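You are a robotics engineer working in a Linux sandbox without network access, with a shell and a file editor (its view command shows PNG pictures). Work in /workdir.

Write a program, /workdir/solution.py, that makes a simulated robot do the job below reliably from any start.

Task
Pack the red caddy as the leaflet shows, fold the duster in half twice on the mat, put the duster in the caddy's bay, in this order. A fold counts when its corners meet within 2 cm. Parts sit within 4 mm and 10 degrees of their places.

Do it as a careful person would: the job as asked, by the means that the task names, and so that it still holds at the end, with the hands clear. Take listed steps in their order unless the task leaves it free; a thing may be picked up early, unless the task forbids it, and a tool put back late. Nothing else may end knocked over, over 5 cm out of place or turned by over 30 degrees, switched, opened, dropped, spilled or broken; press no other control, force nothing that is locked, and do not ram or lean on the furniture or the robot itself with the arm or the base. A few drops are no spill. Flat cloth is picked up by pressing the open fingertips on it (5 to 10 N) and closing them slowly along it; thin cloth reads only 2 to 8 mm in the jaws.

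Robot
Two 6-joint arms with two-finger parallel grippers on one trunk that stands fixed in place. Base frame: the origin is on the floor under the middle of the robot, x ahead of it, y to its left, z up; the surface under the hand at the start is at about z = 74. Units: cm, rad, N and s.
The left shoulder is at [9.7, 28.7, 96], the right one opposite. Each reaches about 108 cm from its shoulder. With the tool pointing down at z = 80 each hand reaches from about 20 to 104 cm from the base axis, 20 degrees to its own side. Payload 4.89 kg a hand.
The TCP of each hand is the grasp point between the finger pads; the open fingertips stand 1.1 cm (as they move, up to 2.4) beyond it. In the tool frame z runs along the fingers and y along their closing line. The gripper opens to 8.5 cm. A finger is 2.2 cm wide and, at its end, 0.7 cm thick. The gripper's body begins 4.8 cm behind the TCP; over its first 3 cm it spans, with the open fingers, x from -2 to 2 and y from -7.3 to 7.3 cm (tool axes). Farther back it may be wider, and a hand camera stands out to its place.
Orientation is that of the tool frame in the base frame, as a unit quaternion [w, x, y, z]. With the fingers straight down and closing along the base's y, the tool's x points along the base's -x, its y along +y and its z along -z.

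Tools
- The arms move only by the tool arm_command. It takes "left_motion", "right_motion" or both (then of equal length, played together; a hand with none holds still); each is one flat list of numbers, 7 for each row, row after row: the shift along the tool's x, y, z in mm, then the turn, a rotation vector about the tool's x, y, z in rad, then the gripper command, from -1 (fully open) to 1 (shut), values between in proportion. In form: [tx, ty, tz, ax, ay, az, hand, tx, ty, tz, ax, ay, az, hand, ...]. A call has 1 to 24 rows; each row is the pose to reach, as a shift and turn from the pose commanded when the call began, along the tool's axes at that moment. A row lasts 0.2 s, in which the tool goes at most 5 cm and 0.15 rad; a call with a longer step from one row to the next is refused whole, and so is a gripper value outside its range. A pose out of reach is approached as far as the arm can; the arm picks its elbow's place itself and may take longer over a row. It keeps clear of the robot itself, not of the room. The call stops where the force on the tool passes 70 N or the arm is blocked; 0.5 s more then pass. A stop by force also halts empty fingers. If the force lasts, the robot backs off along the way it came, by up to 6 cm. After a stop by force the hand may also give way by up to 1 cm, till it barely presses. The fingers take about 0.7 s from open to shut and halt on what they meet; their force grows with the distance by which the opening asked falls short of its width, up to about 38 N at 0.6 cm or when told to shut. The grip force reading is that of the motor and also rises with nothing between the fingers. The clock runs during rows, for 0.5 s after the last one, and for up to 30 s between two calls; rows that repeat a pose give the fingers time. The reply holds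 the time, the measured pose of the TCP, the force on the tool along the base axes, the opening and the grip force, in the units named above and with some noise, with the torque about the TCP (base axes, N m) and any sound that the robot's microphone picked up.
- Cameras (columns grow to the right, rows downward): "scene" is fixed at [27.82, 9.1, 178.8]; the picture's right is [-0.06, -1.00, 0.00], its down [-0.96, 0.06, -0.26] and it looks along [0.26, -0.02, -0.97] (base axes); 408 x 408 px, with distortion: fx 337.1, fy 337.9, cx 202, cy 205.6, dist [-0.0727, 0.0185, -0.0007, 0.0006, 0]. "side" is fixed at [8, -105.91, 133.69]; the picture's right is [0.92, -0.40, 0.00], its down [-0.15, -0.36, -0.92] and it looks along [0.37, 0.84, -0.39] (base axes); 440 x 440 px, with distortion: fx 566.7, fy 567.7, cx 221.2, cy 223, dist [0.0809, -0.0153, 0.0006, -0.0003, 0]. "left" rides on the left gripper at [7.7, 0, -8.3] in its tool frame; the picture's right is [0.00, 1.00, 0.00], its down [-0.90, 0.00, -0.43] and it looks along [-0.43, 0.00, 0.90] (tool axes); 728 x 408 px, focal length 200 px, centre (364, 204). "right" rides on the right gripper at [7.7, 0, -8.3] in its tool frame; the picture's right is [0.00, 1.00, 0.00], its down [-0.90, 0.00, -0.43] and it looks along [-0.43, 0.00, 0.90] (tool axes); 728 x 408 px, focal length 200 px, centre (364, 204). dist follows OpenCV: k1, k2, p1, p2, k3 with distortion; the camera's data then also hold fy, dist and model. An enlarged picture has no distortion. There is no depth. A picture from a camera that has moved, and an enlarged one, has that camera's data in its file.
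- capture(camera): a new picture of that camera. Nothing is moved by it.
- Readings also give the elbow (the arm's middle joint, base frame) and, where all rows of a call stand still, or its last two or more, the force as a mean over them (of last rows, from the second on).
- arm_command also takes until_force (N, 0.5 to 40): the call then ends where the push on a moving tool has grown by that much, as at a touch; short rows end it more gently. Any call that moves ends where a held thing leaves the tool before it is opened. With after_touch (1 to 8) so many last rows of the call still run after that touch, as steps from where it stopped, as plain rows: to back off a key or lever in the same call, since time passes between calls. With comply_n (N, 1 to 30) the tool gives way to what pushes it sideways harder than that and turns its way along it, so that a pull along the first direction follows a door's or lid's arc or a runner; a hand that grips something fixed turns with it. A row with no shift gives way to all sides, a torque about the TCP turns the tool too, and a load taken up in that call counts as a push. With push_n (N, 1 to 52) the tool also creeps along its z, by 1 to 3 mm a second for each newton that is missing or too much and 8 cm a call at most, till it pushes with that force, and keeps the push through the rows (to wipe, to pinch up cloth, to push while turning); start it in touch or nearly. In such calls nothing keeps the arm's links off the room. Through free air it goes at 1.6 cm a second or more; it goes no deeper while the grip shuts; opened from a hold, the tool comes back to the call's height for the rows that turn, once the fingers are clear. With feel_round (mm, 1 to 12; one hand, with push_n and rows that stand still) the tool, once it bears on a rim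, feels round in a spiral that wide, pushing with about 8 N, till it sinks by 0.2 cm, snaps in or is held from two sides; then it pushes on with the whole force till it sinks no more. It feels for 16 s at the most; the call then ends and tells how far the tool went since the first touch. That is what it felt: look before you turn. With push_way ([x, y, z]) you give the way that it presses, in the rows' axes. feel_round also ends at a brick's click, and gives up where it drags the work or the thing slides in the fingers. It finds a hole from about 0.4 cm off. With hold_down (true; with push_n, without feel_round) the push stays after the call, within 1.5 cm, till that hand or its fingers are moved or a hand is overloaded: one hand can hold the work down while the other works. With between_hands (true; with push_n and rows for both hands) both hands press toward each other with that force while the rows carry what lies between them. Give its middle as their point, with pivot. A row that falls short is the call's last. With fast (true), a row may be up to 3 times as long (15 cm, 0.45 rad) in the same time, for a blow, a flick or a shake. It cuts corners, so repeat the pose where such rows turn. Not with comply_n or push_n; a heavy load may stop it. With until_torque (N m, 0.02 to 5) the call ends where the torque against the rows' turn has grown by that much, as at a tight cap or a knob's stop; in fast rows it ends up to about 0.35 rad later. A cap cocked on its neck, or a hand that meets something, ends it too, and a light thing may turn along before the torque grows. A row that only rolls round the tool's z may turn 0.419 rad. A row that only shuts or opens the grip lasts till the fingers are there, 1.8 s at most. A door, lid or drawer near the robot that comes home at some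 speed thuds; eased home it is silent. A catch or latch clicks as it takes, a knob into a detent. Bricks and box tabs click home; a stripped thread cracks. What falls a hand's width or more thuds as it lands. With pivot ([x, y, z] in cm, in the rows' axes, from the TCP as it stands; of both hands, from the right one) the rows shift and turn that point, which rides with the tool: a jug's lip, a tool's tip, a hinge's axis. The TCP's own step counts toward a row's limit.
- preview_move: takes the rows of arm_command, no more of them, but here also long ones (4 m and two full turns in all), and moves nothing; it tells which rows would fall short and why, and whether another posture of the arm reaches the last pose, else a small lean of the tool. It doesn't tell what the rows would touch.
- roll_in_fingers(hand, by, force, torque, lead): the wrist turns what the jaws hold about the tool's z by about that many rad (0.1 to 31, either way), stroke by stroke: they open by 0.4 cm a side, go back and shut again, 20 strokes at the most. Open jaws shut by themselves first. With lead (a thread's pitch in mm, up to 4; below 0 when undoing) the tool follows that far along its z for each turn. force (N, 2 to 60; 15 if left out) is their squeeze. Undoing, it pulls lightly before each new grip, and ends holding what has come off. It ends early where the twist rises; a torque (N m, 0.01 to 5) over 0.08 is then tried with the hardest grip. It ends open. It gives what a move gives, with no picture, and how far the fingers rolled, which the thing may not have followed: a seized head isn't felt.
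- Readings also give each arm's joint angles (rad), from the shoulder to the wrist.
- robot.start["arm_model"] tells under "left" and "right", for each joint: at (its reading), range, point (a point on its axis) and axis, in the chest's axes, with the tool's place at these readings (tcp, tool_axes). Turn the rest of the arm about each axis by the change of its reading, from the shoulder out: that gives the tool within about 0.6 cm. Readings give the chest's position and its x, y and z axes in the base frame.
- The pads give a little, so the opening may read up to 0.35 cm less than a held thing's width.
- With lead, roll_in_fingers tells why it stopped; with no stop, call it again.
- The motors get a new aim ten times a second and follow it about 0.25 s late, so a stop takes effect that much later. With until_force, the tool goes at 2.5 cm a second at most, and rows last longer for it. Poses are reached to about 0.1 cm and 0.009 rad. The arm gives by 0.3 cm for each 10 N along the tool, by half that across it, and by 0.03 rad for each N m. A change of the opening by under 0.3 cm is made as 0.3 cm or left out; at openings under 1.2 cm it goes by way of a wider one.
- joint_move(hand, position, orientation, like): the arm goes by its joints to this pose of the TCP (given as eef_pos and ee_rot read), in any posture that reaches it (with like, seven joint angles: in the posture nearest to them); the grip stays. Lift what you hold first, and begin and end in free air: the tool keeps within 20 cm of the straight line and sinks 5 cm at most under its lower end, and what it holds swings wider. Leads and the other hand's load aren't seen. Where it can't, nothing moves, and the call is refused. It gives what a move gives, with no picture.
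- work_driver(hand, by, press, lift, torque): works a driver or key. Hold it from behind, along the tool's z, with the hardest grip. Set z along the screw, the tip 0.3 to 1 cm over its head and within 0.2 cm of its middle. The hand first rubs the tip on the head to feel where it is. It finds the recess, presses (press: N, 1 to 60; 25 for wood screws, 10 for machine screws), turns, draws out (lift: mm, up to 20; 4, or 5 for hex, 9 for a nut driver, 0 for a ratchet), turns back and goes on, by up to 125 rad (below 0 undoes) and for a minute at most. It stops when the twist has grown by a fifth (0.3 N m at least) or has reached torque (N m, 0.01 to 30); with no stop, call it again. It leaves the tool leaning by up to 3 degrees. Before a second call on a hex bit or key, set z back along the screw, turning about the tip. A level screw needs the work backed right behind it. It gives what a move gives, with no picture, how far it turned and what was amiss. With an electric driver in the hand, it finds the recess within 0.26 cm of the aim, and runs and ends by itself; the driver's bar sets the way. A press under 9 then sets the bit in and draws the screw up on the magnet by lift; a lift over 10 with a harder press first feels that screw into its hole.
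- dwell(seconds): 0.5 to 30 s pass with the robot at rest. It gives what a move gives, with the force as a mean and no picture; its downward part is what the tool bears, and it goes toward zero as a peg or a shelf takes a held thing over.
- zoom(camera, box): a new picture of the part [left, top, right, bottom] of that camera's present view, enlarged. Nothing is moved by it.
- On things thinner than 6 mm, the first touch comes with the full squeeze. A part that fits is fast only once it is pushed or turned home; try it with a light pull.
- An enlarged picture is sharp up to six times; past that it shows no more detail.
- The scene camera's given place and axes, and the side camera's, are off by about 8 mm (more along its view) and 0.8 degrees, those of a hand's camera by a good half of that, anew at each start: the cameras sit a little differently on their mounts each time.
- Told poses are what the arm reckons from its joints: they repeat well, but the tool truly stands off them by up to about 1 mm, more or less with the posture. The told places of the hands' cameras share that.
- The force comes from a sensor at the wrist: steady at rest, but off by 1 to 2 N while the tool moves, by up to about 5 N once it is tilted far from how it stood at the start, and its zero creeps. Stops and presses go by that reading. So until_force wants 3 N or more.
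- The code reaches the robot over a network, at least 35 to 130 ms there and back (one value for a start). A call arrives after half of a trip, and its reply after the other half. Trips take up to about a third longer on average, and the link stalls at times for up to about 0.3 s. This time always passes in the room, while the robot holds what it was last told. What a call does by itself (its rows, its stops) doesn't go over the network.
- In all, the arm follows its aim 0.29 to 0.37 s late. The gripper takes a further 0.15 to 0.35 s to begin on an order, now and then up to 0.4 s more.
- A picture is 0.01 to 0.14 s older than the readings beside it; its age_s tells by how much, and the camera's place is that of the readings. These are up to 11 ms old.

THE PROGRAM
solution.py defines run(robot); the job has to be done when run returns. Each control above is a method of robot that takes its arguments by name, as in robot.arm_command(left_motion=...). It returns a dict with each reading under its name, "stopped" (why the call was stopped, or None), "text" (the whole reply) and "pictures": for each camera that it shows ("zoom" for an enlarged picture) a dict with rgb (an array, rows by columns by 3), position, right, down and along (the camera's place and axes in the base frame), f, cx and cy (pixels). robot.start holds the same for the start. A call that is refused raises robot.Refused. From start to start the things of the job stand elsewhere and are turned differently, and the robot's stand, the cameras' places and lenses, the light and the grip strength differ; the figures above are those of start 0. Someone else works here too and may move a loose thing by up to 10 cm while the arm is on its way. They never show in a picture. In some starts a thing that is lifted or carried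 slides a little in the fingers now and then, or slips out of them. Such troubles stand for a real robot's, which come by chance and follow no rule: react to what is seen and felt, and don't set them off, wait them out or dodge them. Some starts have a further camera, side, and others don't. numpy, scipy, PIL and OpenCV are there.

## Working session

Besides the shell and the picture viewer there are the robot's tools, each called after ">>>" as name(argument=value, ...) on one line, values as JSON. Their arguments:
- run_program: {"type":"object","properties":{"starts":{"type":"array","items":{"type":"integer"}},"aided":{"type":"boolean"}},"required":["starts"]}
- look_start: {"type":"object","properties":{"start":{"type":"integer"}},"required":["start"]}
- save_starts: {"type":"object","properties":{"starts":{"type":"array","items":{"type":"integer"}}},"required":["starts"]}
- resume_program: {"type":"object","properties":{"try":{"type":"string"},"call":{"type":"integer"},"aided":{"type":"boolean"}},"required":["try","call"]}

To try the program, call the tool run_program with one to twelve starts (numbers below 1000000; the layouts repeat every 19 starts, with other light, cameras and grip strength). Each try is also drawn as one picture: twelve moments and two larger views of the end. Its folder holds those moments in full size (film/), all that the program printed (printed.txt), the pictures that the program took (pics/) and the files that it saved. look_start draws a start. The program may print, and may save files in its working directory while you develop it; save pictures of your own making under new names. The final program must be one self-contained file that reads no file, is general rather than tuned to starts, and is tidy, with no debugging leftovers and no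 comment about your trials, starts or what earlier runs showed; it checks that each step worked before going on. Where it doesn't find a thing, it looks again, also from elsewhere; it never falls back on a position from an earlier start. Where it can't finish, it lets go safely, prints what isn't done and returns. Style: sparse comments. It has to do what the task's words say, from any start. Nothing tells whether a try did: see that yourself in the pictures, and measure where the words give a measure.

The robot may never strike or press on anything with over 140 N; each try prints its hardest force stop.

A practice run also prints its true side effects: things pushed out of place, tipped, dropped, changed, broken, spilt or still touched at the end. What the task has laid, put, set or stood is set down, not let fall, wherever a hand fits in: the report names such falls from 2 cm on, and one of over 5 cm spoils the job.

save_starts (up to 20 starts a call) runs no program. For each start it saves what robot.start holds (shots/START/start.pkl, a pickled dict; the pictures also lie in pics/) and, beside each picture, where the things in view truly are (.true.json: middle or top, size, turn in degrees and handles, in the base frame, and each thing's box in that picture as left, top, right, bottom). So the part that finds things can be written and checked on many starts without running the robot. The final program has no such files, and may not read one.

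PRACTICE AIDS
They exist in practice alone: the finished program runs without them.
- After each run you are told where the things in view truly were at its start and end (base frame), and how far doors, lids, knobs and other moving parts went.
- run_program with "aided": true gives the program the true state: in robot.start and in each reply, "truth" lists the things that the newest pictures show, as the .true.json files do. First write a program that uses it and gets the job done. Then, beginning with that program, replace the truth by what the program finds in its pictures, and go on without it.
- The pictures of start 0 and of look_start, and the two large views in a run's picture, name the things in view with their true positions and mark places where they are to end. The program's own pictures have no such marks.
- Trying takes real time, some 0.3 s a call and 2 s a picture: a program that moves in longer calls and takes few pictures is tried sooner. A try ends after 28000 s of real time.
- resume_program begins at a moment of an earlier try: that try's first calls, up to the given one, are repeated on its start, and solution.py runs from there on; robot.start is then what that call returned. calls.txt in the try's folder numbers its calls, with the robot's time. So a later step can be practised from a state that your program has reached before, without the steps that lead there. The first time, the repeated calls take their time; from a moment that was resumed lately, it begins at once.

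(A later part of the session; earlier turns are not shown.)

View /workdir/w/a.png

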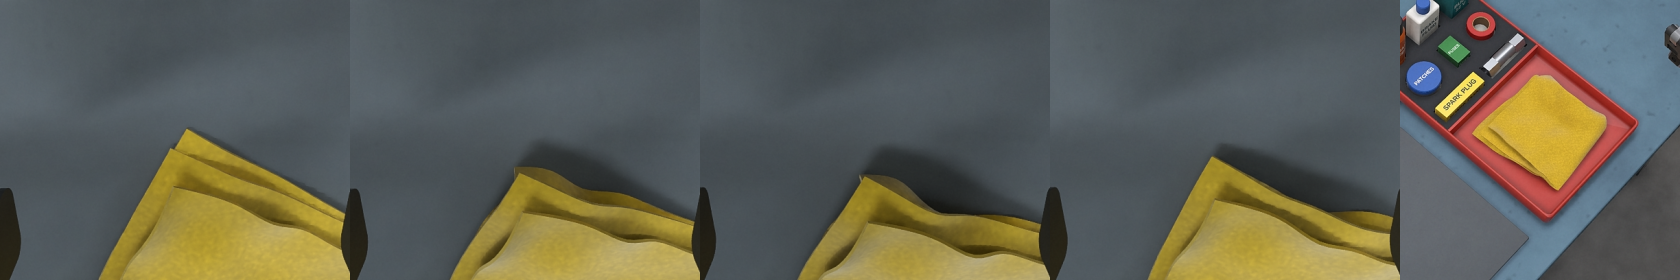

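```bash
cd /workdir; wc -l src/*.py; cat src/cloth.py
```

```text
   212 src/cloth.py
   331 src/cloth_old.py
    58 src/dbg.py
    16 src/e1.py
    37 src/e10.py
    47 src/e11.py
    26 src/e12.py
    35 src/e13.py
    26 src/e14.py
    19 src/e15.py
    21 src/e16.py
    25 src/e2.py
    21 src/e3.py
    14 src/e4.py
    19 src/e5.py
    25 src/e6.py
    15 src/e7.py
    62 src/e8.py
    51 src/e9.py
   106 src/edges.py
    29 src/exp1.py
    27 src/exp10.py
    29 src/exp11.py
    48 src/exp12.py
    17 src/exp13.py
    83 src/exp14.py
    51 src/exp2.py
    24 src/exp3.py
    38 src/exp4.py
    42 src/exp5.py
    27 src/exp6.py
    30 src/exp7.py
    61 src/exp8.py
    53 src/exp9.py
   100 src/explib.py
    32 src/explib2.py
    33 src/explib3.py
    20 src/explib4.py
    38 src/explib5.py
   208 src/fold.py
    68 src/job.py
    84 src/mat.py
   220 src/motion.py
    98 src/outline.py
   381 src/pack.py
    14 src/pack0.py
   171 src/things.py
   153 src/things_old.py
   117 src/view.py
  3462 total


# Ways to pinch a tip: turn of the closing line from the tip's bisector, opening, and how far inside.
ALONG, ACROSS, WIDE, BROAD = (0.0, 3.2, 1.1), (np.pi / 2, 3.4, 1.1), (0.0, 5.5, 2.2), (np.pi / 2, 5.5, 2.8)
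AT_TIP, AT_HEAP = (ALONG, ACROSS, WIDE, BROAD), (WIDE, BROAD, (0.0, 6.0, 4.2), (np.pi / 2, 6.0, 4.2))
EMPTY = 0.125


class ClothHands:
    """Pinching, sliding and laying cloth."""

    def __init__(self, job):
        self.job, self.rig = job, job.rig
        self.arms = self.rig.left, self.rig.right
        nearer = np.clip(local(job.mat, (55, job.mat[1])), (-1.8, -3.3), (1.8, 3.3))
        self.site = np.r_[place(job.mat, nearer), job.mat[2]]

    def park(self, arms=None):
        legs = {}
        for arm in arms or self.arms:
            spot = np.array([min(self.site[0] - 8, 58), self.site[1] + arm.side * 40, 99])
            level = tool_down(arm.radial(spot) - np.clip(arm.roll(arm.pos, arm.rot), -1.6, 1.6))
            high = arm.within_reach(at(arm.pos, max(arm.pos[2], 90)), arm.rot)
            legs[arm] = [dict(pos=high), dict(pos=high + (spot - high) * [0.2, 0.6, 0.6]), dict(pos=spot, rot=level)]
        self.rig.together({arm: leg for arm, leg in legs.items() if norm(leg[-1]['pos'] - arm.pos) > 1} or legs)

    def level(self, point):
        if outside(local(self.job.caddy, point), CADDY_SIZE) < 0:
            return TABLE + BAY_FLOOR
        return CLOTH_LEVEL if outside(local(self.job.mat, point), MAT_SIZE) < 1 else TABLE

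    @staticmethod
    def tip(arm):
        return arm.pos + arm.rot[:, 2] * tip_length(0)

    @staticmethod
    def holding(arms):
        return all(arm.opening > EMPTY for arm in arms)

    def aim(self, arm, point, closing, width, away=None, swing=0.0, lean=0.0):
        """Pose that sets both open fingertips round the point; camera and wrist go toward `away` if the wrist allows."""
        def cost(rot):
            roll = arm.roll(at(point, 77), rot)
            toward = 0 if away is None else rot[:2, 0] @ unit(away)
            return 10 * max(0, abs(roll) - 2.7, abs(roll - swing) - 2.6) + 0.2 * abs(roll) - toward

        upright = min((tool_down(closing + side * np.pi / 2) for side in (1, -1)), key=cost)
        axis = upright[:, 1] * (np.sign(np.cross(UP, at(away, 0)) @ upright[:, 1]) if lean else 1)
        for more in sorted(np.arange(-0.6, 0.61, 0.05), key=abs):
            rot = turn(axis * (lean + more)) @ upright
            pos = at(point, self.level(point) + 1.1 * abs(rot[2, 0])) - rot[:, 2] * tip_length(width)
            if min(arm.slack(pos + height * UP, rot) for height in (0, 3)) > 0.7:
                return dict(pos=pos, rot=rot, width=width)
        return None

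    def hover(self, aims, high):
        self.rig.together({arm: [dict(pos=at(arm.pos, max(arm.pos[2], aim['pos'][2] + 3))),
                                 {**aim, 'pos': arm.within_reach(aim['pos'] + high * UP, aim['rot'], 0.7)}] for arm, aim in aims.items()})

    def touch(self, aims, high=8.0):
        self.hover(aims, high)
        self.rig.together({arm: [dict(pos=aim['pos'] + 1.5 * UP, step=3)] for arm, aim in aims.items()})
        for arm, aim in aims.items():
            arm.move(aim['pos'] - 0.7 * UP, step=0.3, until_force=3)

    def gather(self, arms, press=0.3, count=6, shift=(0, 0)):
        """Presses the open fingertips down and shuts them along the cloth."""
        legs = {}
        for arm in arms:
            pressed = arm.pos - press * UP
            shut = pressed - arm.rot[:, 2] * (tip_length(0) - tip_length(arm.width)) + at(shift, 0)
            legs[arm] = [dict(pos=pressed), dict(pos=shut, width=0, count=count)]
        self.rig.together(legs)

    def release(self, arms, width=3.0):
        self.rig.together({arm: [dict(width=width), dict(pos=arm.pos - 4 * arm.rot[:, 2], step=1.5),
                                 dict(pos=arm.within_reach(arm.pos - 4 * arm.rot[:, 2] + 4 * UP, arm.rot))] for arm in arms})

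    def pinch(self, arm, spot, ways, away=None, swing=0.0):
        for angle, width, inset in ways:
            point = spot.point + inset * flat(spot.inward)
            aim = self.aim(arm, point, spot.inward + angle, width, away, swing)
            if aim is None:
                continue
            self.touch({arm: aim}, 3.5 if norm(self.tip(arm)[:2] - point) < 4 else 9)
            self.gather([arm], count=2)
            arm.move(arm.pos + 2.5 * UP, step=1.3)
            log(f'   pinch {arm.name} {angle:.1f} {width} {inset} w {arm.opening} {self.job.rel(arm)}')  #DBG
            if self.holding([arm]):
                return True
        return False

    def pinch_two(self, spots):
        """Pinches two spots, one with each hand; gives the hands' axes at the pinch, or None."""
        def cost(arms):
            apart = sum(arm.side * spot.point for arm, spot in zip(arms, spots))
            facing = bearing(apart) - np.pi / 2
            poses = {arm: (at(spot.point, 77), tool_down(facing - arm.side * np.pi / 2)) for arm, spot in zip(arms, spots)}
            return (abs(wrap(facing - self.site[2] / 2)) + 0.2 * max(0, 4 - self.rig.clearance(*(poses[arm] for arm in self.arms)))
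                    + 0.2 * sum(max(0, 1 - arm.slack(*pose)) for arm, pose in poses.items()))

        first, second = min((self.arms, self.arms[::-1]), key=cost)
        apart = first.side * (spots[0].point - spots[1].point)
        swing = wrap(self.site[2] - bearing(apart) + np.pi / 2)
        if not self.pinch(first, spots[0], AT_TIP, first.side * apart, swing):
            return None
        upright, lean = {first: first.rot}, np.clip((26 - norm(apart)) / 20, 0, 0.75)
        if lean > 0.05:
            first.move(**first.leaning(self.tip(first), turn(np.cross(UP, at(first.side * unit(apart), 0)) * lean) @ first.rot))
        if not self.pinch(second, spots[1], AT_TIP, second.side * apart, swing):
            first.move(first.pos - 1.8 * UP, step=1)
            return self.release([first])
        upright[second] = second.rot
        return {arm: turn(UP * (bearing(rot[:, 1]) - np.pi / 2)) @ tool_down(0) for arm, rot in upright.items()}

    def lay_by_two(self, spots, centre):
        """Hangs the cloth taut between both hands, shakes it out and draws it onto the mat; gives the place of the held edge."""
        upright = self.pinch_two(spots)
        if not upright:
            return None
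        left, right = (self.tip(arm)[:2] for arm in self.arms)
        middle, gap, facing = (left + right) / 2, max(norm(left - right), 21), bearing(left - right) - np.pi / 2
        way = -1 if (centre - middle) @ flat(facing) > 0 else 1
        swing, top = wrap(self.site[2] - facing), DUSTER_SIDE + 2

        def stage(xy, height, gap, share=1.0, **pace):
            side = heading(facing + swing * share + np.pi / 2) * gap / 2
            return {arm: dict(**arm.leaning(at(xy, CLOTH_LEVEL + height) + arm.side * side, turn(UP * swing * share) @ upright[arm]), **pace)
                    for arm in self.arms}

        def go(stages, **options):
            return self.rig.together({arm: [s[arm] for s in stages] for arm in self.arms}, **options)

        def along(distance):
            return place(self.site, [way * distance, np.interp(distance, (-12, 4), (3, 0))])

        lifted, start = middle + 0.7 * (centre - middle), along(-16)
        stages = [stage(lifted, share * top, gap, 0, step=3) for share in (0.7, 1)]
        stages += [stage(lifted + (start - lifted) * t, top, gap, t) for t in np.linspace(0, 1, 2 + int(abs(swing) / 0.3))[1:]]
        go(stages + stages[-1:] * 2)
        go([stage(start, top, 33.5, step=0.4)], until_force=3)
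        gap = norm(self.tip(self.arms[0]) - self.tip(self.arms[1])) - 0.8
        log(f'   taut {gap:.1f} way {way} {[a.opening for a in self.arms]}')  #DBG
        diagonal = gap > 29
        go([stage(start, top, gap)])
        if self.holding(self.arms):
            go([stage(along(s - 16), top + 2, gap, step=14) for s in (-3, -3, 7, 7, -3, -3, 7, 7, 0, 0, 0, 0, 0)], fast=True)
        if not self.holding(self.arms):
            log('   LOST')  #DBG
            empty, other = sorted(self.arms, key=lambda arm: arm.opening)
            self.park([empty])
            return self.draw_out(other, self.tip(other)) if self.holding([other]) else None
        landing = ((-12, 17, 3), (4, 5, 3), (9, 2.5, 2), (8.5, 0.7, 1)) if diagonal else ((-13, top - 4, 2.5), (7, 7, 3), (12.5, 2.5, 2), (12, 0.7, 1))
        go([stage(along(distance), height, gap, step=step) for distance, height, step in landing])
        self.release(self.arms)
        return along(landing[-1][0])

    def arm_for(self, point):
        return max(self.arms, key=lambda arm: min(2, arm.slack(at(point, 78), tool_down(0))) + 0.02 * arm.side * (local(self.site, point)[1] + 10))

    def lay_by_one(self, spot, ways, centre):
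        arm = self.arm_for(spot.point)
        return self.draw_out(arm, centre) if self.pinch(arm, spot, ways) else None

    def draw_out(self, arm, centre):
        """Hangs the cloth from one hand and draws it out across the mat; gives the place of the held end."""
        start, end = place(self.site, [10 * arm.side, 22]), place(self.site, [-9 * arm.side, -13])
        way, rot = unit(end - start), tool_down(bearing(arm.rot[:, 1]) - np.pi / 2)
        swing = np.clip(arm.roll(at(start, 110), rot), -2.2, 2.2) - arm.roll(at(start, 110), rot)
        arm.follow(dict(**arm.leaning(at(centre, 100), rot), step=3), *(
            dict(**arm.leaning(at(xy, CLOTH_LEVEL + height), turn(-UP * swing) @ rot), step=step, count=count) for xy, height, step, count in
            ((start, 39, 4, 1), (start, 39, 4, 3), (start + 7 * way, 32, 2.5, 1), (end - 8 * way, 7, 3, 1), (end + way, 3, 2, 1), (end, 0.8, 1, 1))))
        self.release([arm])
        return end

    def lay_doubled(self, way, swing=0.0, drop=11.3, run=5.0):
        """Lifts the ridge that both hands hold until its two halves hang, and draws them out flat behind it."""
        tips, rots = {arm: self.tip(arm)[:2] for arm in self.arms}, {arm: arm.rot for arm in self.arms}
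        middle, over = sum(tips.values()) / 2, np.cross(UP, at(way, 0))

        def go(*stages):
            legs = {arm: [] for arm in self.arms}
            for (xy, height, share, tilt, step), arm in product(stages, self.arms):
                spin = turn(UP * swing * share)
                tip = at(xy, CLOTH_LEVEL + height) + spin @ at(tips[arm] - middle, 0)
                legs[arm].append(dict(**arm.leaning(tip, turn(over * tilt) @ spin @ rots[arm], 1.0), step=step))
            self.rig.together(legs)

        end = self.site[:2] + (drop / 2 - 1) * way
        start = end - (drop + run) * way
        go((middle, drop + 5, 0, 0, 1.5), *((middle + (start - middle) * t, drop + 5, t, 0, 2.5) for t in (0.5, 1, 1, 1)))
        self.job.show('   hang')  #DBG
        go((start, drop + 1.5, 1, 0, 1.5), ((start + end) / 2, drop / 2 + 1.2, 1, 0.3, 1.5), (end, 1.6, 1, 0.7, 1.5))
        held = self.holding(self.arms)
        self.job.show(f'   laid {[a.opening for a in self.arms]}')  #DBG
        self.release(self.arms, 2.4)
        return held

    def slide(self, strokes, width=0.0):
        """Presses fingertips on the top layer and slides it; strokes holds a point and a shift for each arm."""
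        aims = {}
        for arm, (point, shift) in strokes.items():
            farther = max((point, point + shift), key=lambda p: norm(p - arm.shoulder[:2]))
            options = (self.aim(arm, farther, bearing(arm.rot[:, 1]) + angle, width, arm.rot[:2, 0]) for angle in (0, 0.6, -0.6, 1.2, -1.2))
            aim = next(filter(None, options), None)
            if aim:
                aims[arm] = {**aim, 'pos': aim['pos'] + at(point - farther, 0)}
        if aims:
            self.touch(aims, 4)
            pressed = {arm: arm.pos - 0.12 * UP for arm in aims}
            self.rig.together({arm: [dict(pos=pos), dict(pos=pos + at(strokes[arm][1], 0), step=0.5), dict(count=3),
                                     dict(pos=pos + at(strokes[arm][1], 3.5), step=1.2)] for arm, pos in pressed.items()})
```

```bash
cd /workdir; cat src/fold.py; cat src/job.py; cat src/dbg.py
```

```text
class Duster:
    """Spreads the duster, folds it twice and puts it away."""

    def __init__(self, job):
        self.job, self.rig, self.hands = job, job.rig, ClothHands(job)
        self.site, self.arms = self.hands.site, self.hands.arms
        self.cameras = {self.rig.left: Camera(self.rig, 'left', self.rig.left), self.rig.right: job.hand_camera}
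        self.held = None
        self.first_way = flat(0.75 * np.pi)
        self.second_way = leftward(self.first_way)

    def silhouette(self, view):
        blobs = cv2.findContours(yellow(view.rgb), cv2.RETR_EXTERNAL, cv2.CHAIN_APPROX_NONE)[0]
        outlines = [Outline(view.on_level(blob[:, 0], CLOTH_LEVEL + 0.2)[:, :2]) for blob in blobs
                    if cv2.contourArea(blob) > 150 and in_picture(view, blob[:, 0], 1).all()]
        return max((outline for outline in outlines if 70 < outline.area < 950 and norm(outline.centre - self.site[:2]) < 62),
                   key=lambda outline: outline.area, default=None)

    def look(self, near=None):
        self.hands.park()
        scene = self.job.scene
        outline = self.silhouette(scene.close_up(block(self.site if near is None else near, (24, 24), TABLE, TABLE)))
        for view in () if outline else self.job.sightings():
            rough = self.silhouette(view)
            if rough:
                self.hands.park()
                return self.silhouette(scene.close_up(block(rough.centre, (24, 24), TABLE, TABLE))) or rough
        if not outline:
            raise Failed('the duster was not found')
        return outline

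    def edge_middles(self, outline):
        """Middles of the left and right edge, measured from the corners that trailed; None unless the duster lies open."""
        if outline.area < 660 or self.held is None:
            return None
        q = outline.quadrangle(self.site[2])
        sides = ((0, 1), (3, 2)) if local(self.site, self.held)[0] < 0 else ((1, 0), (2, 3))
        tips, middles = [], []
        for (corner, other), (beside, _) in zip(sides, sides[::-1]):
            along, out = unit(q[other] - q[corner]), unit(q[corner] - q[beside])
            k = int((outline.points @ (out - along)).argmax())
            tips.append(outline.point(k))
            middles.append(outline.leaves(tips[-1] + (DUSTER_SIDE / 2 - 0.2) * along - 6 * out, out))
            log(f'   corner gap {norm(tips[-1] - q[corner]):.1f} angle {outline.corner(k)[0]:.2f} square {along @ out:.2f} off {abs((middles[-1] - q[corner]) @ leftward(along)):.1f}')  #DBG
            if (norm(tips[-1] - q[corner]) > 1.4 or abs(outline.corner(k)[0] - np.pi / 2) > 0.4 or abs(along @ out) > 0.2
                    or abs((middles[-1] - q[corner]) @ leftward(along)) > 0.7):
                return None
        log(f'   widths {norm(tips[0] - tips[1]):.1f} {norm(middles[0] - middles[1]):.1f}')  #DBG
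        return middles if min(norm(tips[0] - tips[1]), norm(middles[0] - middles[1])) > DUSTER_SIDE - 1.7 else None

    def best_edge(self, outline):
        """The two cleanest corners that lie an edge apart."""
        def flaw(k):
            was_held = self.held is not None and (outline.point(k) - outline.centre) @ unit(self.held - outline.centre) > 4
            return (abs(outline.corner(k)[0] - np.pi / 2) * 4 + 2 * was_held
                    + max(0, 14 - min(outline.straight(k, 1), outline.straight(k, -1))) / 5)

        flaws = {k: flaw(k) for k in outline.tips()}
        pairs = [(flaws[a] + flaws[b] + abs(norm(outline.point(a) - outline.point(b)) - DUSTER_SIDE) / 2, a, b)
                 for a, b in product(flaws, flaws) if a < b and norm(outline.point(a) - outline.point(b)) > 18]
        return [outline.spot(k) for k in min(pairs)[1:]] if pairs else None

    def open_further(self, outline, stuck):
        """One step from a heap by way of a kite and a triangle to a square."""
        hands, ends = self.hands, sorted(outline.ends(), key=lambda k: outline.corner(k)[0])
        first, second = (outline.point(k) for k in ends)
        heights = np.abs((outline.points - first) @ leftward(unit(second - first)))
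        apex = int(heights.argmax())
        legs = [norm(outline.point(apex) - end) for end in (first, second)]
        edge = self.best_edge(outline) if outline.area > 470 else None
        if outside(local(self.job.mat, outline.centre), MAT_SIZE) > -4:
            log('  fetch')  #DBG
            nearest = outline.point(outline.nearest(self.site[:2]))
            return hands.lay_by_one(Spot(nearest, bearing(outline.centre - nearest)), AT_HEAP, outline.centre)
        if edge and not stuck:
            log('  edge')  #DBG
            return hands.lay_by_two(edge, outline.centre)
        if norm(first - second) > 31.2 and heights[apex] > 15 and min(legs) > 21.5 and not stuck:
            log('  triangle')  #DBG
            return self.open_triangle(outline.spot(apex, 6), first)
        if norm(first - second) > 31.2 and not stuck:
            log('  kite')  #DBG
            return hands.lay_by_two([outline.spot(k) for k in ends], outline.centre)
        log('  single')  #DBG
        end = ends[0] if self.held is None else max(ends, key=lambda k: norm(outline.point(k) - self.held))
        return hands.lay_by_one(outline.spot(end), AT_TIP, outline.centre)

    def open_triangle(self, apex, end):
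        """Slides the upper of the two corners at the apex out beyond the lower one, and takes it with one end."""
        out = -flat(apex.inward)
        self.hands.slide({self.hands.arm_for(apex.point): (apex.point - 5 * out, 5.5 * out)})
        outline = self.look()
        corner = int((outline.points @ out).argmax())
        self.job.show(f'   slid {(outline.point(corner) - apex.point) @ out:.1f}')  #DBG
        end = min(outline.ends(), key=lambda k: norm(outline.point(k) - end))
        return self.hands.lay_by_two([outline.spot(corner), outline.spot(end)], outline.centre)

    def spread_out(self, near=None):
        for step in range(1, 25):
            outline = self.look(near)
            self.job.show(f'round {step} area {outline.area:.0f}')  #DBG
            middles = self.edge_middles(outline)
            if middles:
                return middles
            self.held = self.open_further(outline, stuck=step % 12 == 0)
            near = outline.centre if self.held is None else None
        raise Failed('the duster could not be spread out')

    def fold_once(self, middles):
        hands, across = self.hands, unit(middles[0] - middles[1])
        swing = wrap(bearing(self.first_way) - np.pi / 2 - bearing(across))
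        aims = {arm: hands.aim(arm, middle - arm.side * 1.3 * across, bearing(across) + np.pi / 2, 5.6, arm.side * across, swing)
                for arm, middle in zip(self.arms, middles)}
        if not all(aims.values()):
            return False
        hands.touch(aims)
        hands.gather(self.arms)
        log('   ridge', [a.opening for a in self.arms])  #DBG
        if not hands.holding(self.arms):
            hands.release(self.arms)
            return False
        return hands.lay_doubled(self.first_way, swing)

    def hem_seen(self, hem, way):
        """The outermost edge near this point, as the right hand's camera sees it."""
        view = self.job.hand_camera.close_up(block(hem, (4, 4), CLOTH_LEVEL, CLOTH_LEVEL))
        self.job.keep('hem', view)  #DBG
        steps = np.arange(-3, 3, 0.05)
        points = hem + np.linspace(-1.5, 1.5, 7)[:, None, None] * leftward(way) + steps[:, None] * way
        seen = sample(yellow(view.rgb), view.project(np.insert(points, 2, CLOTH_LEVEL, axis=-1)))
        return hem + way * np.median(steps[seen.argmax(1)]) if seen.any(1).all() else None

    def fold_again(self, outline):
        hands, (left, right) = self.hands, self.arms
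        middle, way, onward = outline.frame(bearing(self.first_way))
        hem, crease = outline.leaves(middle, -way), outline.leaves(middle, way)

        def aim(arm, edge, inset, lean):
            out = arm.side * way
            return hands.aim(arm, edge - out * (inset + 1.1 * np.cos(lean)), bearing(onward), 5.6, out, lean=lean)

        # The top layer is pushed back so that the fingers gather the lower one, which lifts both alike.
        if not (aim(right, hem, 0, 0) and aim(right, hem, 0, 0.4) and aim(left, crease, 0.2, 0.35)):
            return False
        hands.touch({right: aim(right, hem, 0, 0)})
        pressed = right.pos - 0.1 * UP
        right.follow(dict(pos=pressed), dict(pos=pressed + at(2.2 * way, 0), step=0.5), dict(count=1))
        hands.hover({left: aim(left, crease, 0.2, 0.35), right: aim(right, hem, 0, 0.4)}, 3)
        seen = self.hem_seen(hem, way)
        self.job.show(f'   pushed hem {None if seen is None else round((seen - hem) @ way, 2)} clear {self.rig.clearance((left.pos, left.rot), (right.pos, right.rot)):.1f}')  #DBG
        if seen is None:
            return False
        hands.touch({left: aim(left, crease, 0.2, 0.35), right: aim(right, seen, 0.25, 0.4)}, 3)
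        hands.gather(self.arms, press=0.25)
        eased = right.pos + 0.35 * UP
        right.follow(dict(pos=eased), dict(width=2.2), dict(pos=eased - at(0.6 * way, 0), step=0.4), dict(count=2))
        right.move(width=0)
        self.job.show(f'   gripped {[a.opening for a in self.arms]}')  #DBG
        if not hands.holding(self.arms):
            hands.release(self.arms)
            return False
        return hands.lay_doubled(onward)

    def put_in_bay(self, outline, high=4.2):
        """Draws the folded duster by its second crease over the rim, low enough for it to stay flat."""
        hands, arm, caddy = self.hands, self.rig.right, self.job.caddy
        middle, way, _ = outline.frame(bearing(self.second_way))
        bay, inward = place(caddy, BAY_PLACE), flat(caddy[2] - np.pi / 2)
        swing = wrap(bearing(inward) - bearing(way))
        aim = hands.aim(arm, outline.leaves(middle, way) - 2.3 * way, bearing(way), 6.0, swing=swing)
        if aim is None:
            return False
        aim['rot'] = turn(np.cross(UP, at(way, 0)) * 0.06) @ aim['rot']
        hands.touch({arm: aim})
        hands.gather([arm], count=7, shift=-2.6 * way)
        log('   carry', arm.opening)  #DBG
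        if not hands.holding([arm]):
            hands.release([arm])
            return False
        start, rot = hands.tip(arm)[:2], arm.rot
        knots = np.array([start, start + 6 * way, bay - 14 * inward, bay - 6 * inward])

        def leg(xy, height, share=1.0):
            return dict(**arm.leaning(at(xy, CLOTH_LEVEL + height), turn(UP * swing * share) @ rot), step=1.5)

        curve = [leg([(1 - t) ** 3, 3 * t * (1 - t) ** 2, 3 * t * t * (1 - t), t ** 3] @ knots, min(high, 1.5 + 5 * t), t)
                 for t in np.linspace(0, 1, 9)[1:]]
        landing = [leg(bay + along * inward, height) for along, height in ((0, high), (3, high - 1), (4.5, 1.5), (3, 0.6))]
        arm.follow(leg(start + way, 1.5, 0), *curve, *landing)
        hands.release([arm])
        return True

    def peek(self, corners):
        """Close pictures of corners from outside, where the layers' edges show; corners holds a Spot for each arm."""
        legs = {}
        for arm, corner in corners.items():
            level = self.hands.level(corner.point)
            rots = [tool_down(corner.inward + aside) for aside in (0, 0.3, -0.3, 0.6, -0.6)]
            poses = [(arm.within_reach(at(corner.point, level + 6), rot, 1.0), rot) for rot in rots]
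            pos, rot = next((pose for pose in poses if abs(arm.roll(*pose)) < 2.75), poses[-1])
            high = level + (6 if norm(arm.pos - pos) < 9 and norm(rotvec(arm.rot.T @ rot)) < 0.8 else 14)
            legs[arm] = [dict(pos=arm.within_reach(at(arm.pos, max(arm.pos[2], high)), arm.rot, 0.7)),
                         dict(pos=arm.within_reach(at(pos, high), rot, 1.0), rot=rot, width=FULL_OPEN), dict(pos=pos), dict(count=1)]
        self.rig.together(legs)
        return [self.cameras[arm].close_up(block(corner.point + 1.5 * flat(corner.inward), (4.5, 4.5), CLOTH_LEVEL, CLOTH_LEVEL + 0.5))
                for arm, corner in corners.items()]


class Job:
    def __init__(self, robot):
        self.rig = Rig(robot)
        self.scene, self.hand_camera = Camera(self.rig, 'scene'), Camera(self.rig, 'right', self.rig.right)
        self.caddy = self.mat = None
        self.packer = Packer(self)

    def stand_aside(self, arm):
        arm.follow(dict(pos=at(arm.pos, max(arm.pos[2], 104))), dict(pos=[36, arm.side * 60, 106], rot=tool_down(0)))

    def sightings(self):
        """Pictures of the table, the cheapest first."""
        if self.caddy is not None:
            self.packer.look_from_above(self.caddy, 28)
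        yield self.hand_camera.whole()
        yield self.scene.whole()
        self.stand_aside(self.rig.right)
        yield self.scene.whole()
        for spot in ((55, -30), (75, -30), (60, 0)):
            self.rig.right.move([*spot, 108], tool_down(0), hold=1)
            yield self.hand_camera.whole()

    def find_caddy(self):
        for view in self.sightings():
            caddy = spot_caddy(view)
            if caddy is None:
                continue
            self.packer.look_from_above(caddy, 28, caddy[2])
            self.caddy = spot_caddy(self.hand_camera.whole())
            if self.caddy is not None:
                return
        raise Failed('the caddy was not found')

    def find_mat(self):
        for aside in (28, 0, -28):
            self.packer.look_from_above(place(self.caddy, (0, aside)), 32, width=0.0)
            self.mat = spot_mat(self.hand_camera.whole(), self.caddy)
            if self.mat is not None:
                return
        raise Failed('the mat was not found')

    def pack_caddy(self):
        self.find_caddy()
        home = self.caddy
        self.packer.slide_caddy(self.packer.nearest_workplace())
        self.packer.calibrate()
        self.find_mat()
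        log('mat', self.mat, 'home', home)  #DBG
        self.packer.pack_all()
        self.packer.slide_caddy(home)

    def truth(self):  #DBG
        return {t['name']: t for t in self.rig.reply.get('truth', [])}  #DBG

    def note(self, tag, part):  #DBG
        t = self.truth().get(part.name)  #DBG
        log(part.name[:8], tag, 't', self.rig.reply['clock'], 'w', self.rig.right.opening, f'lean {tilt(self.rig.right.rot):.2f}', part.pos.round(2), *([(t['centre'] - part.pos).round(2), t['yaw'], t['tilt']] if t else []))  #DBG


def run(robot):
    job = Job(robot)
    try:
        job.stand_aside(job.rig.left)
        job.pack_caddy()
    except Failed as trouble:
        print(f'Not done: {trouble}.')


import pickle
def _truth(s): return {t['name']: t for t in s.rig.reply.get('truth', [])}
def _corners(s):
    d=_truth(s).get('duster'); return np.array(d['own_corners'],float) if d else None
def _spread(s):
    c=_corners(s)
    if c is None: return None
    return np.sort(np.linalg.norm(c[:,None]-c,axis=2)[np.triu_indices(4,1)]).round(1).tolist()
def _show(s,tag):
    d=_truth(s).get('duster') or {}
    c=_corners(s); f=getattr(s,'frame',None)
    if c is None or f is None: return log(tag,'t',s.rig.reply['clock'],d.get('own_corners'),d.get('lies_open'),_spread(s))
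    o,a,b,names=f
    log(tag,f"t{s.rig.reply['clock']:.0f}",' '.join(f"{names[i]}({(c[i,:2]-o)@a:.1f},{(c[i,:2]-o)@b:.1f},{c[i,2]-74.5:.1f})" for i in sorted(range(4),key=lambda i:names[i])),_spread(s)[-1] if _spread(s)[-1]<12 else _spread(s)[:2])
def _rel(s,a):
    c=_corners(s)
    if c is None: return ''
    d=c-(a.read('eef_pos')+a.rot[:,2]*2.4)
    return [(i,(a.rot.T@d[i]).round(1).tolist()) for i in range(4) if norm(d[i])<5]
REC=[]
def _keep(s,tag,view,**more):
    pic={k:v for k,v in view.picture.items() if k!='rgb'}
    pic['png']=cv2.imencode('.png',view.rgb)[1]
    REC.append(dict(tag=tag,pic=pic,origin=view.origin,axes=view.axes,c=_corners(s),t=s.rig.reply['clock'],mat=s.mat,caddy=s.caddy,**more))
    pickle.dump(REC,open('rec.pkl','wb'))
Job.corners,Job.spread,Job.show,Job.rel,Job.keep=_corners,_spread,_show,_rel,_keep
def from_truth(robot):
    job=Job(robot); job.scene.whole(); T=_truth(job)
    job.mat=np.r_[T['mat']['top'][:2],np.radians(T['mat']['yaw']+90)]
    c=T['breakdown caddy']; job.caddy=np.r_[c['centre'][:2],np.radians(c['yaw']+90)]
    for a in (job.rig.left,job.rig.right): a.width=a.opening
    return job

def name_corners(job,way):
    """T/B by height within each pair; a = leading end in fold 2."""
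    c=job.corners(); on=np.array([-way[1],way[0]]); order=np.argsort(c[:,:2]@on); names={}
    for end,pair in (('b',order[:2]),('a',order[2:])):
        lo,hi=sorted(pair,key=lambda i:c[i,2]); names[lo]='B'+end; names[hi]='T'+end
    return names
def strip_setup(robot,flipb=False):
    job=from_truth(robot); d=Duster(job); job.side=Camera(job.rig,'side'); job.lcam=Camera(job.rig,'left',job.rig.left)
    d.park()
    v=job.scene.close_up(place(job.mat,block((0,0),(22,22),74,76))); job.scene.fix=calibrate_on_mat([v.picture],job.mat)
    way=heading(job.mat[2]+0.75*np.pi)[:2]; on=np.array([-way[1],way[0]])
    names=name_corners(job,way)
    if flipb: names={i:{'Tb':'Bb','Bb':'Tb'}.get(n,n) for i,n in names.items()}
    job.ix={n:i for i,n in names.items()}
    job.frame=(job.mat[:2],-on,-way,names); job.show('start')
    return job,d,d.outline(View(v.picture,job.scene.fix)),way,on
def stack_setup(robot,names={0:'Bb',1:'Tb',2:'Ta',3:'Ba'}):
    job=from_truth(robot); d=Duster(job); job.side=Camera(job.rig,'side')
    v=job.scene.close_up(place(job.mat,block((0,0),(22,22),74,76))); job.scene.fix=calibrate_on_mat([v.picture],job.mat)
    way=heading(job.mat[2]+0.75*np.pi)[:2]; on=np.array([-way[1],way[0]])
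    job.ix={n:i for i,n in names.items()}
    job.frame=(job.mat[:2],-on,-way,names); job.show('start')
    return job,d,d.outline(View(v.picture,job.scene.fix)),way,on
```

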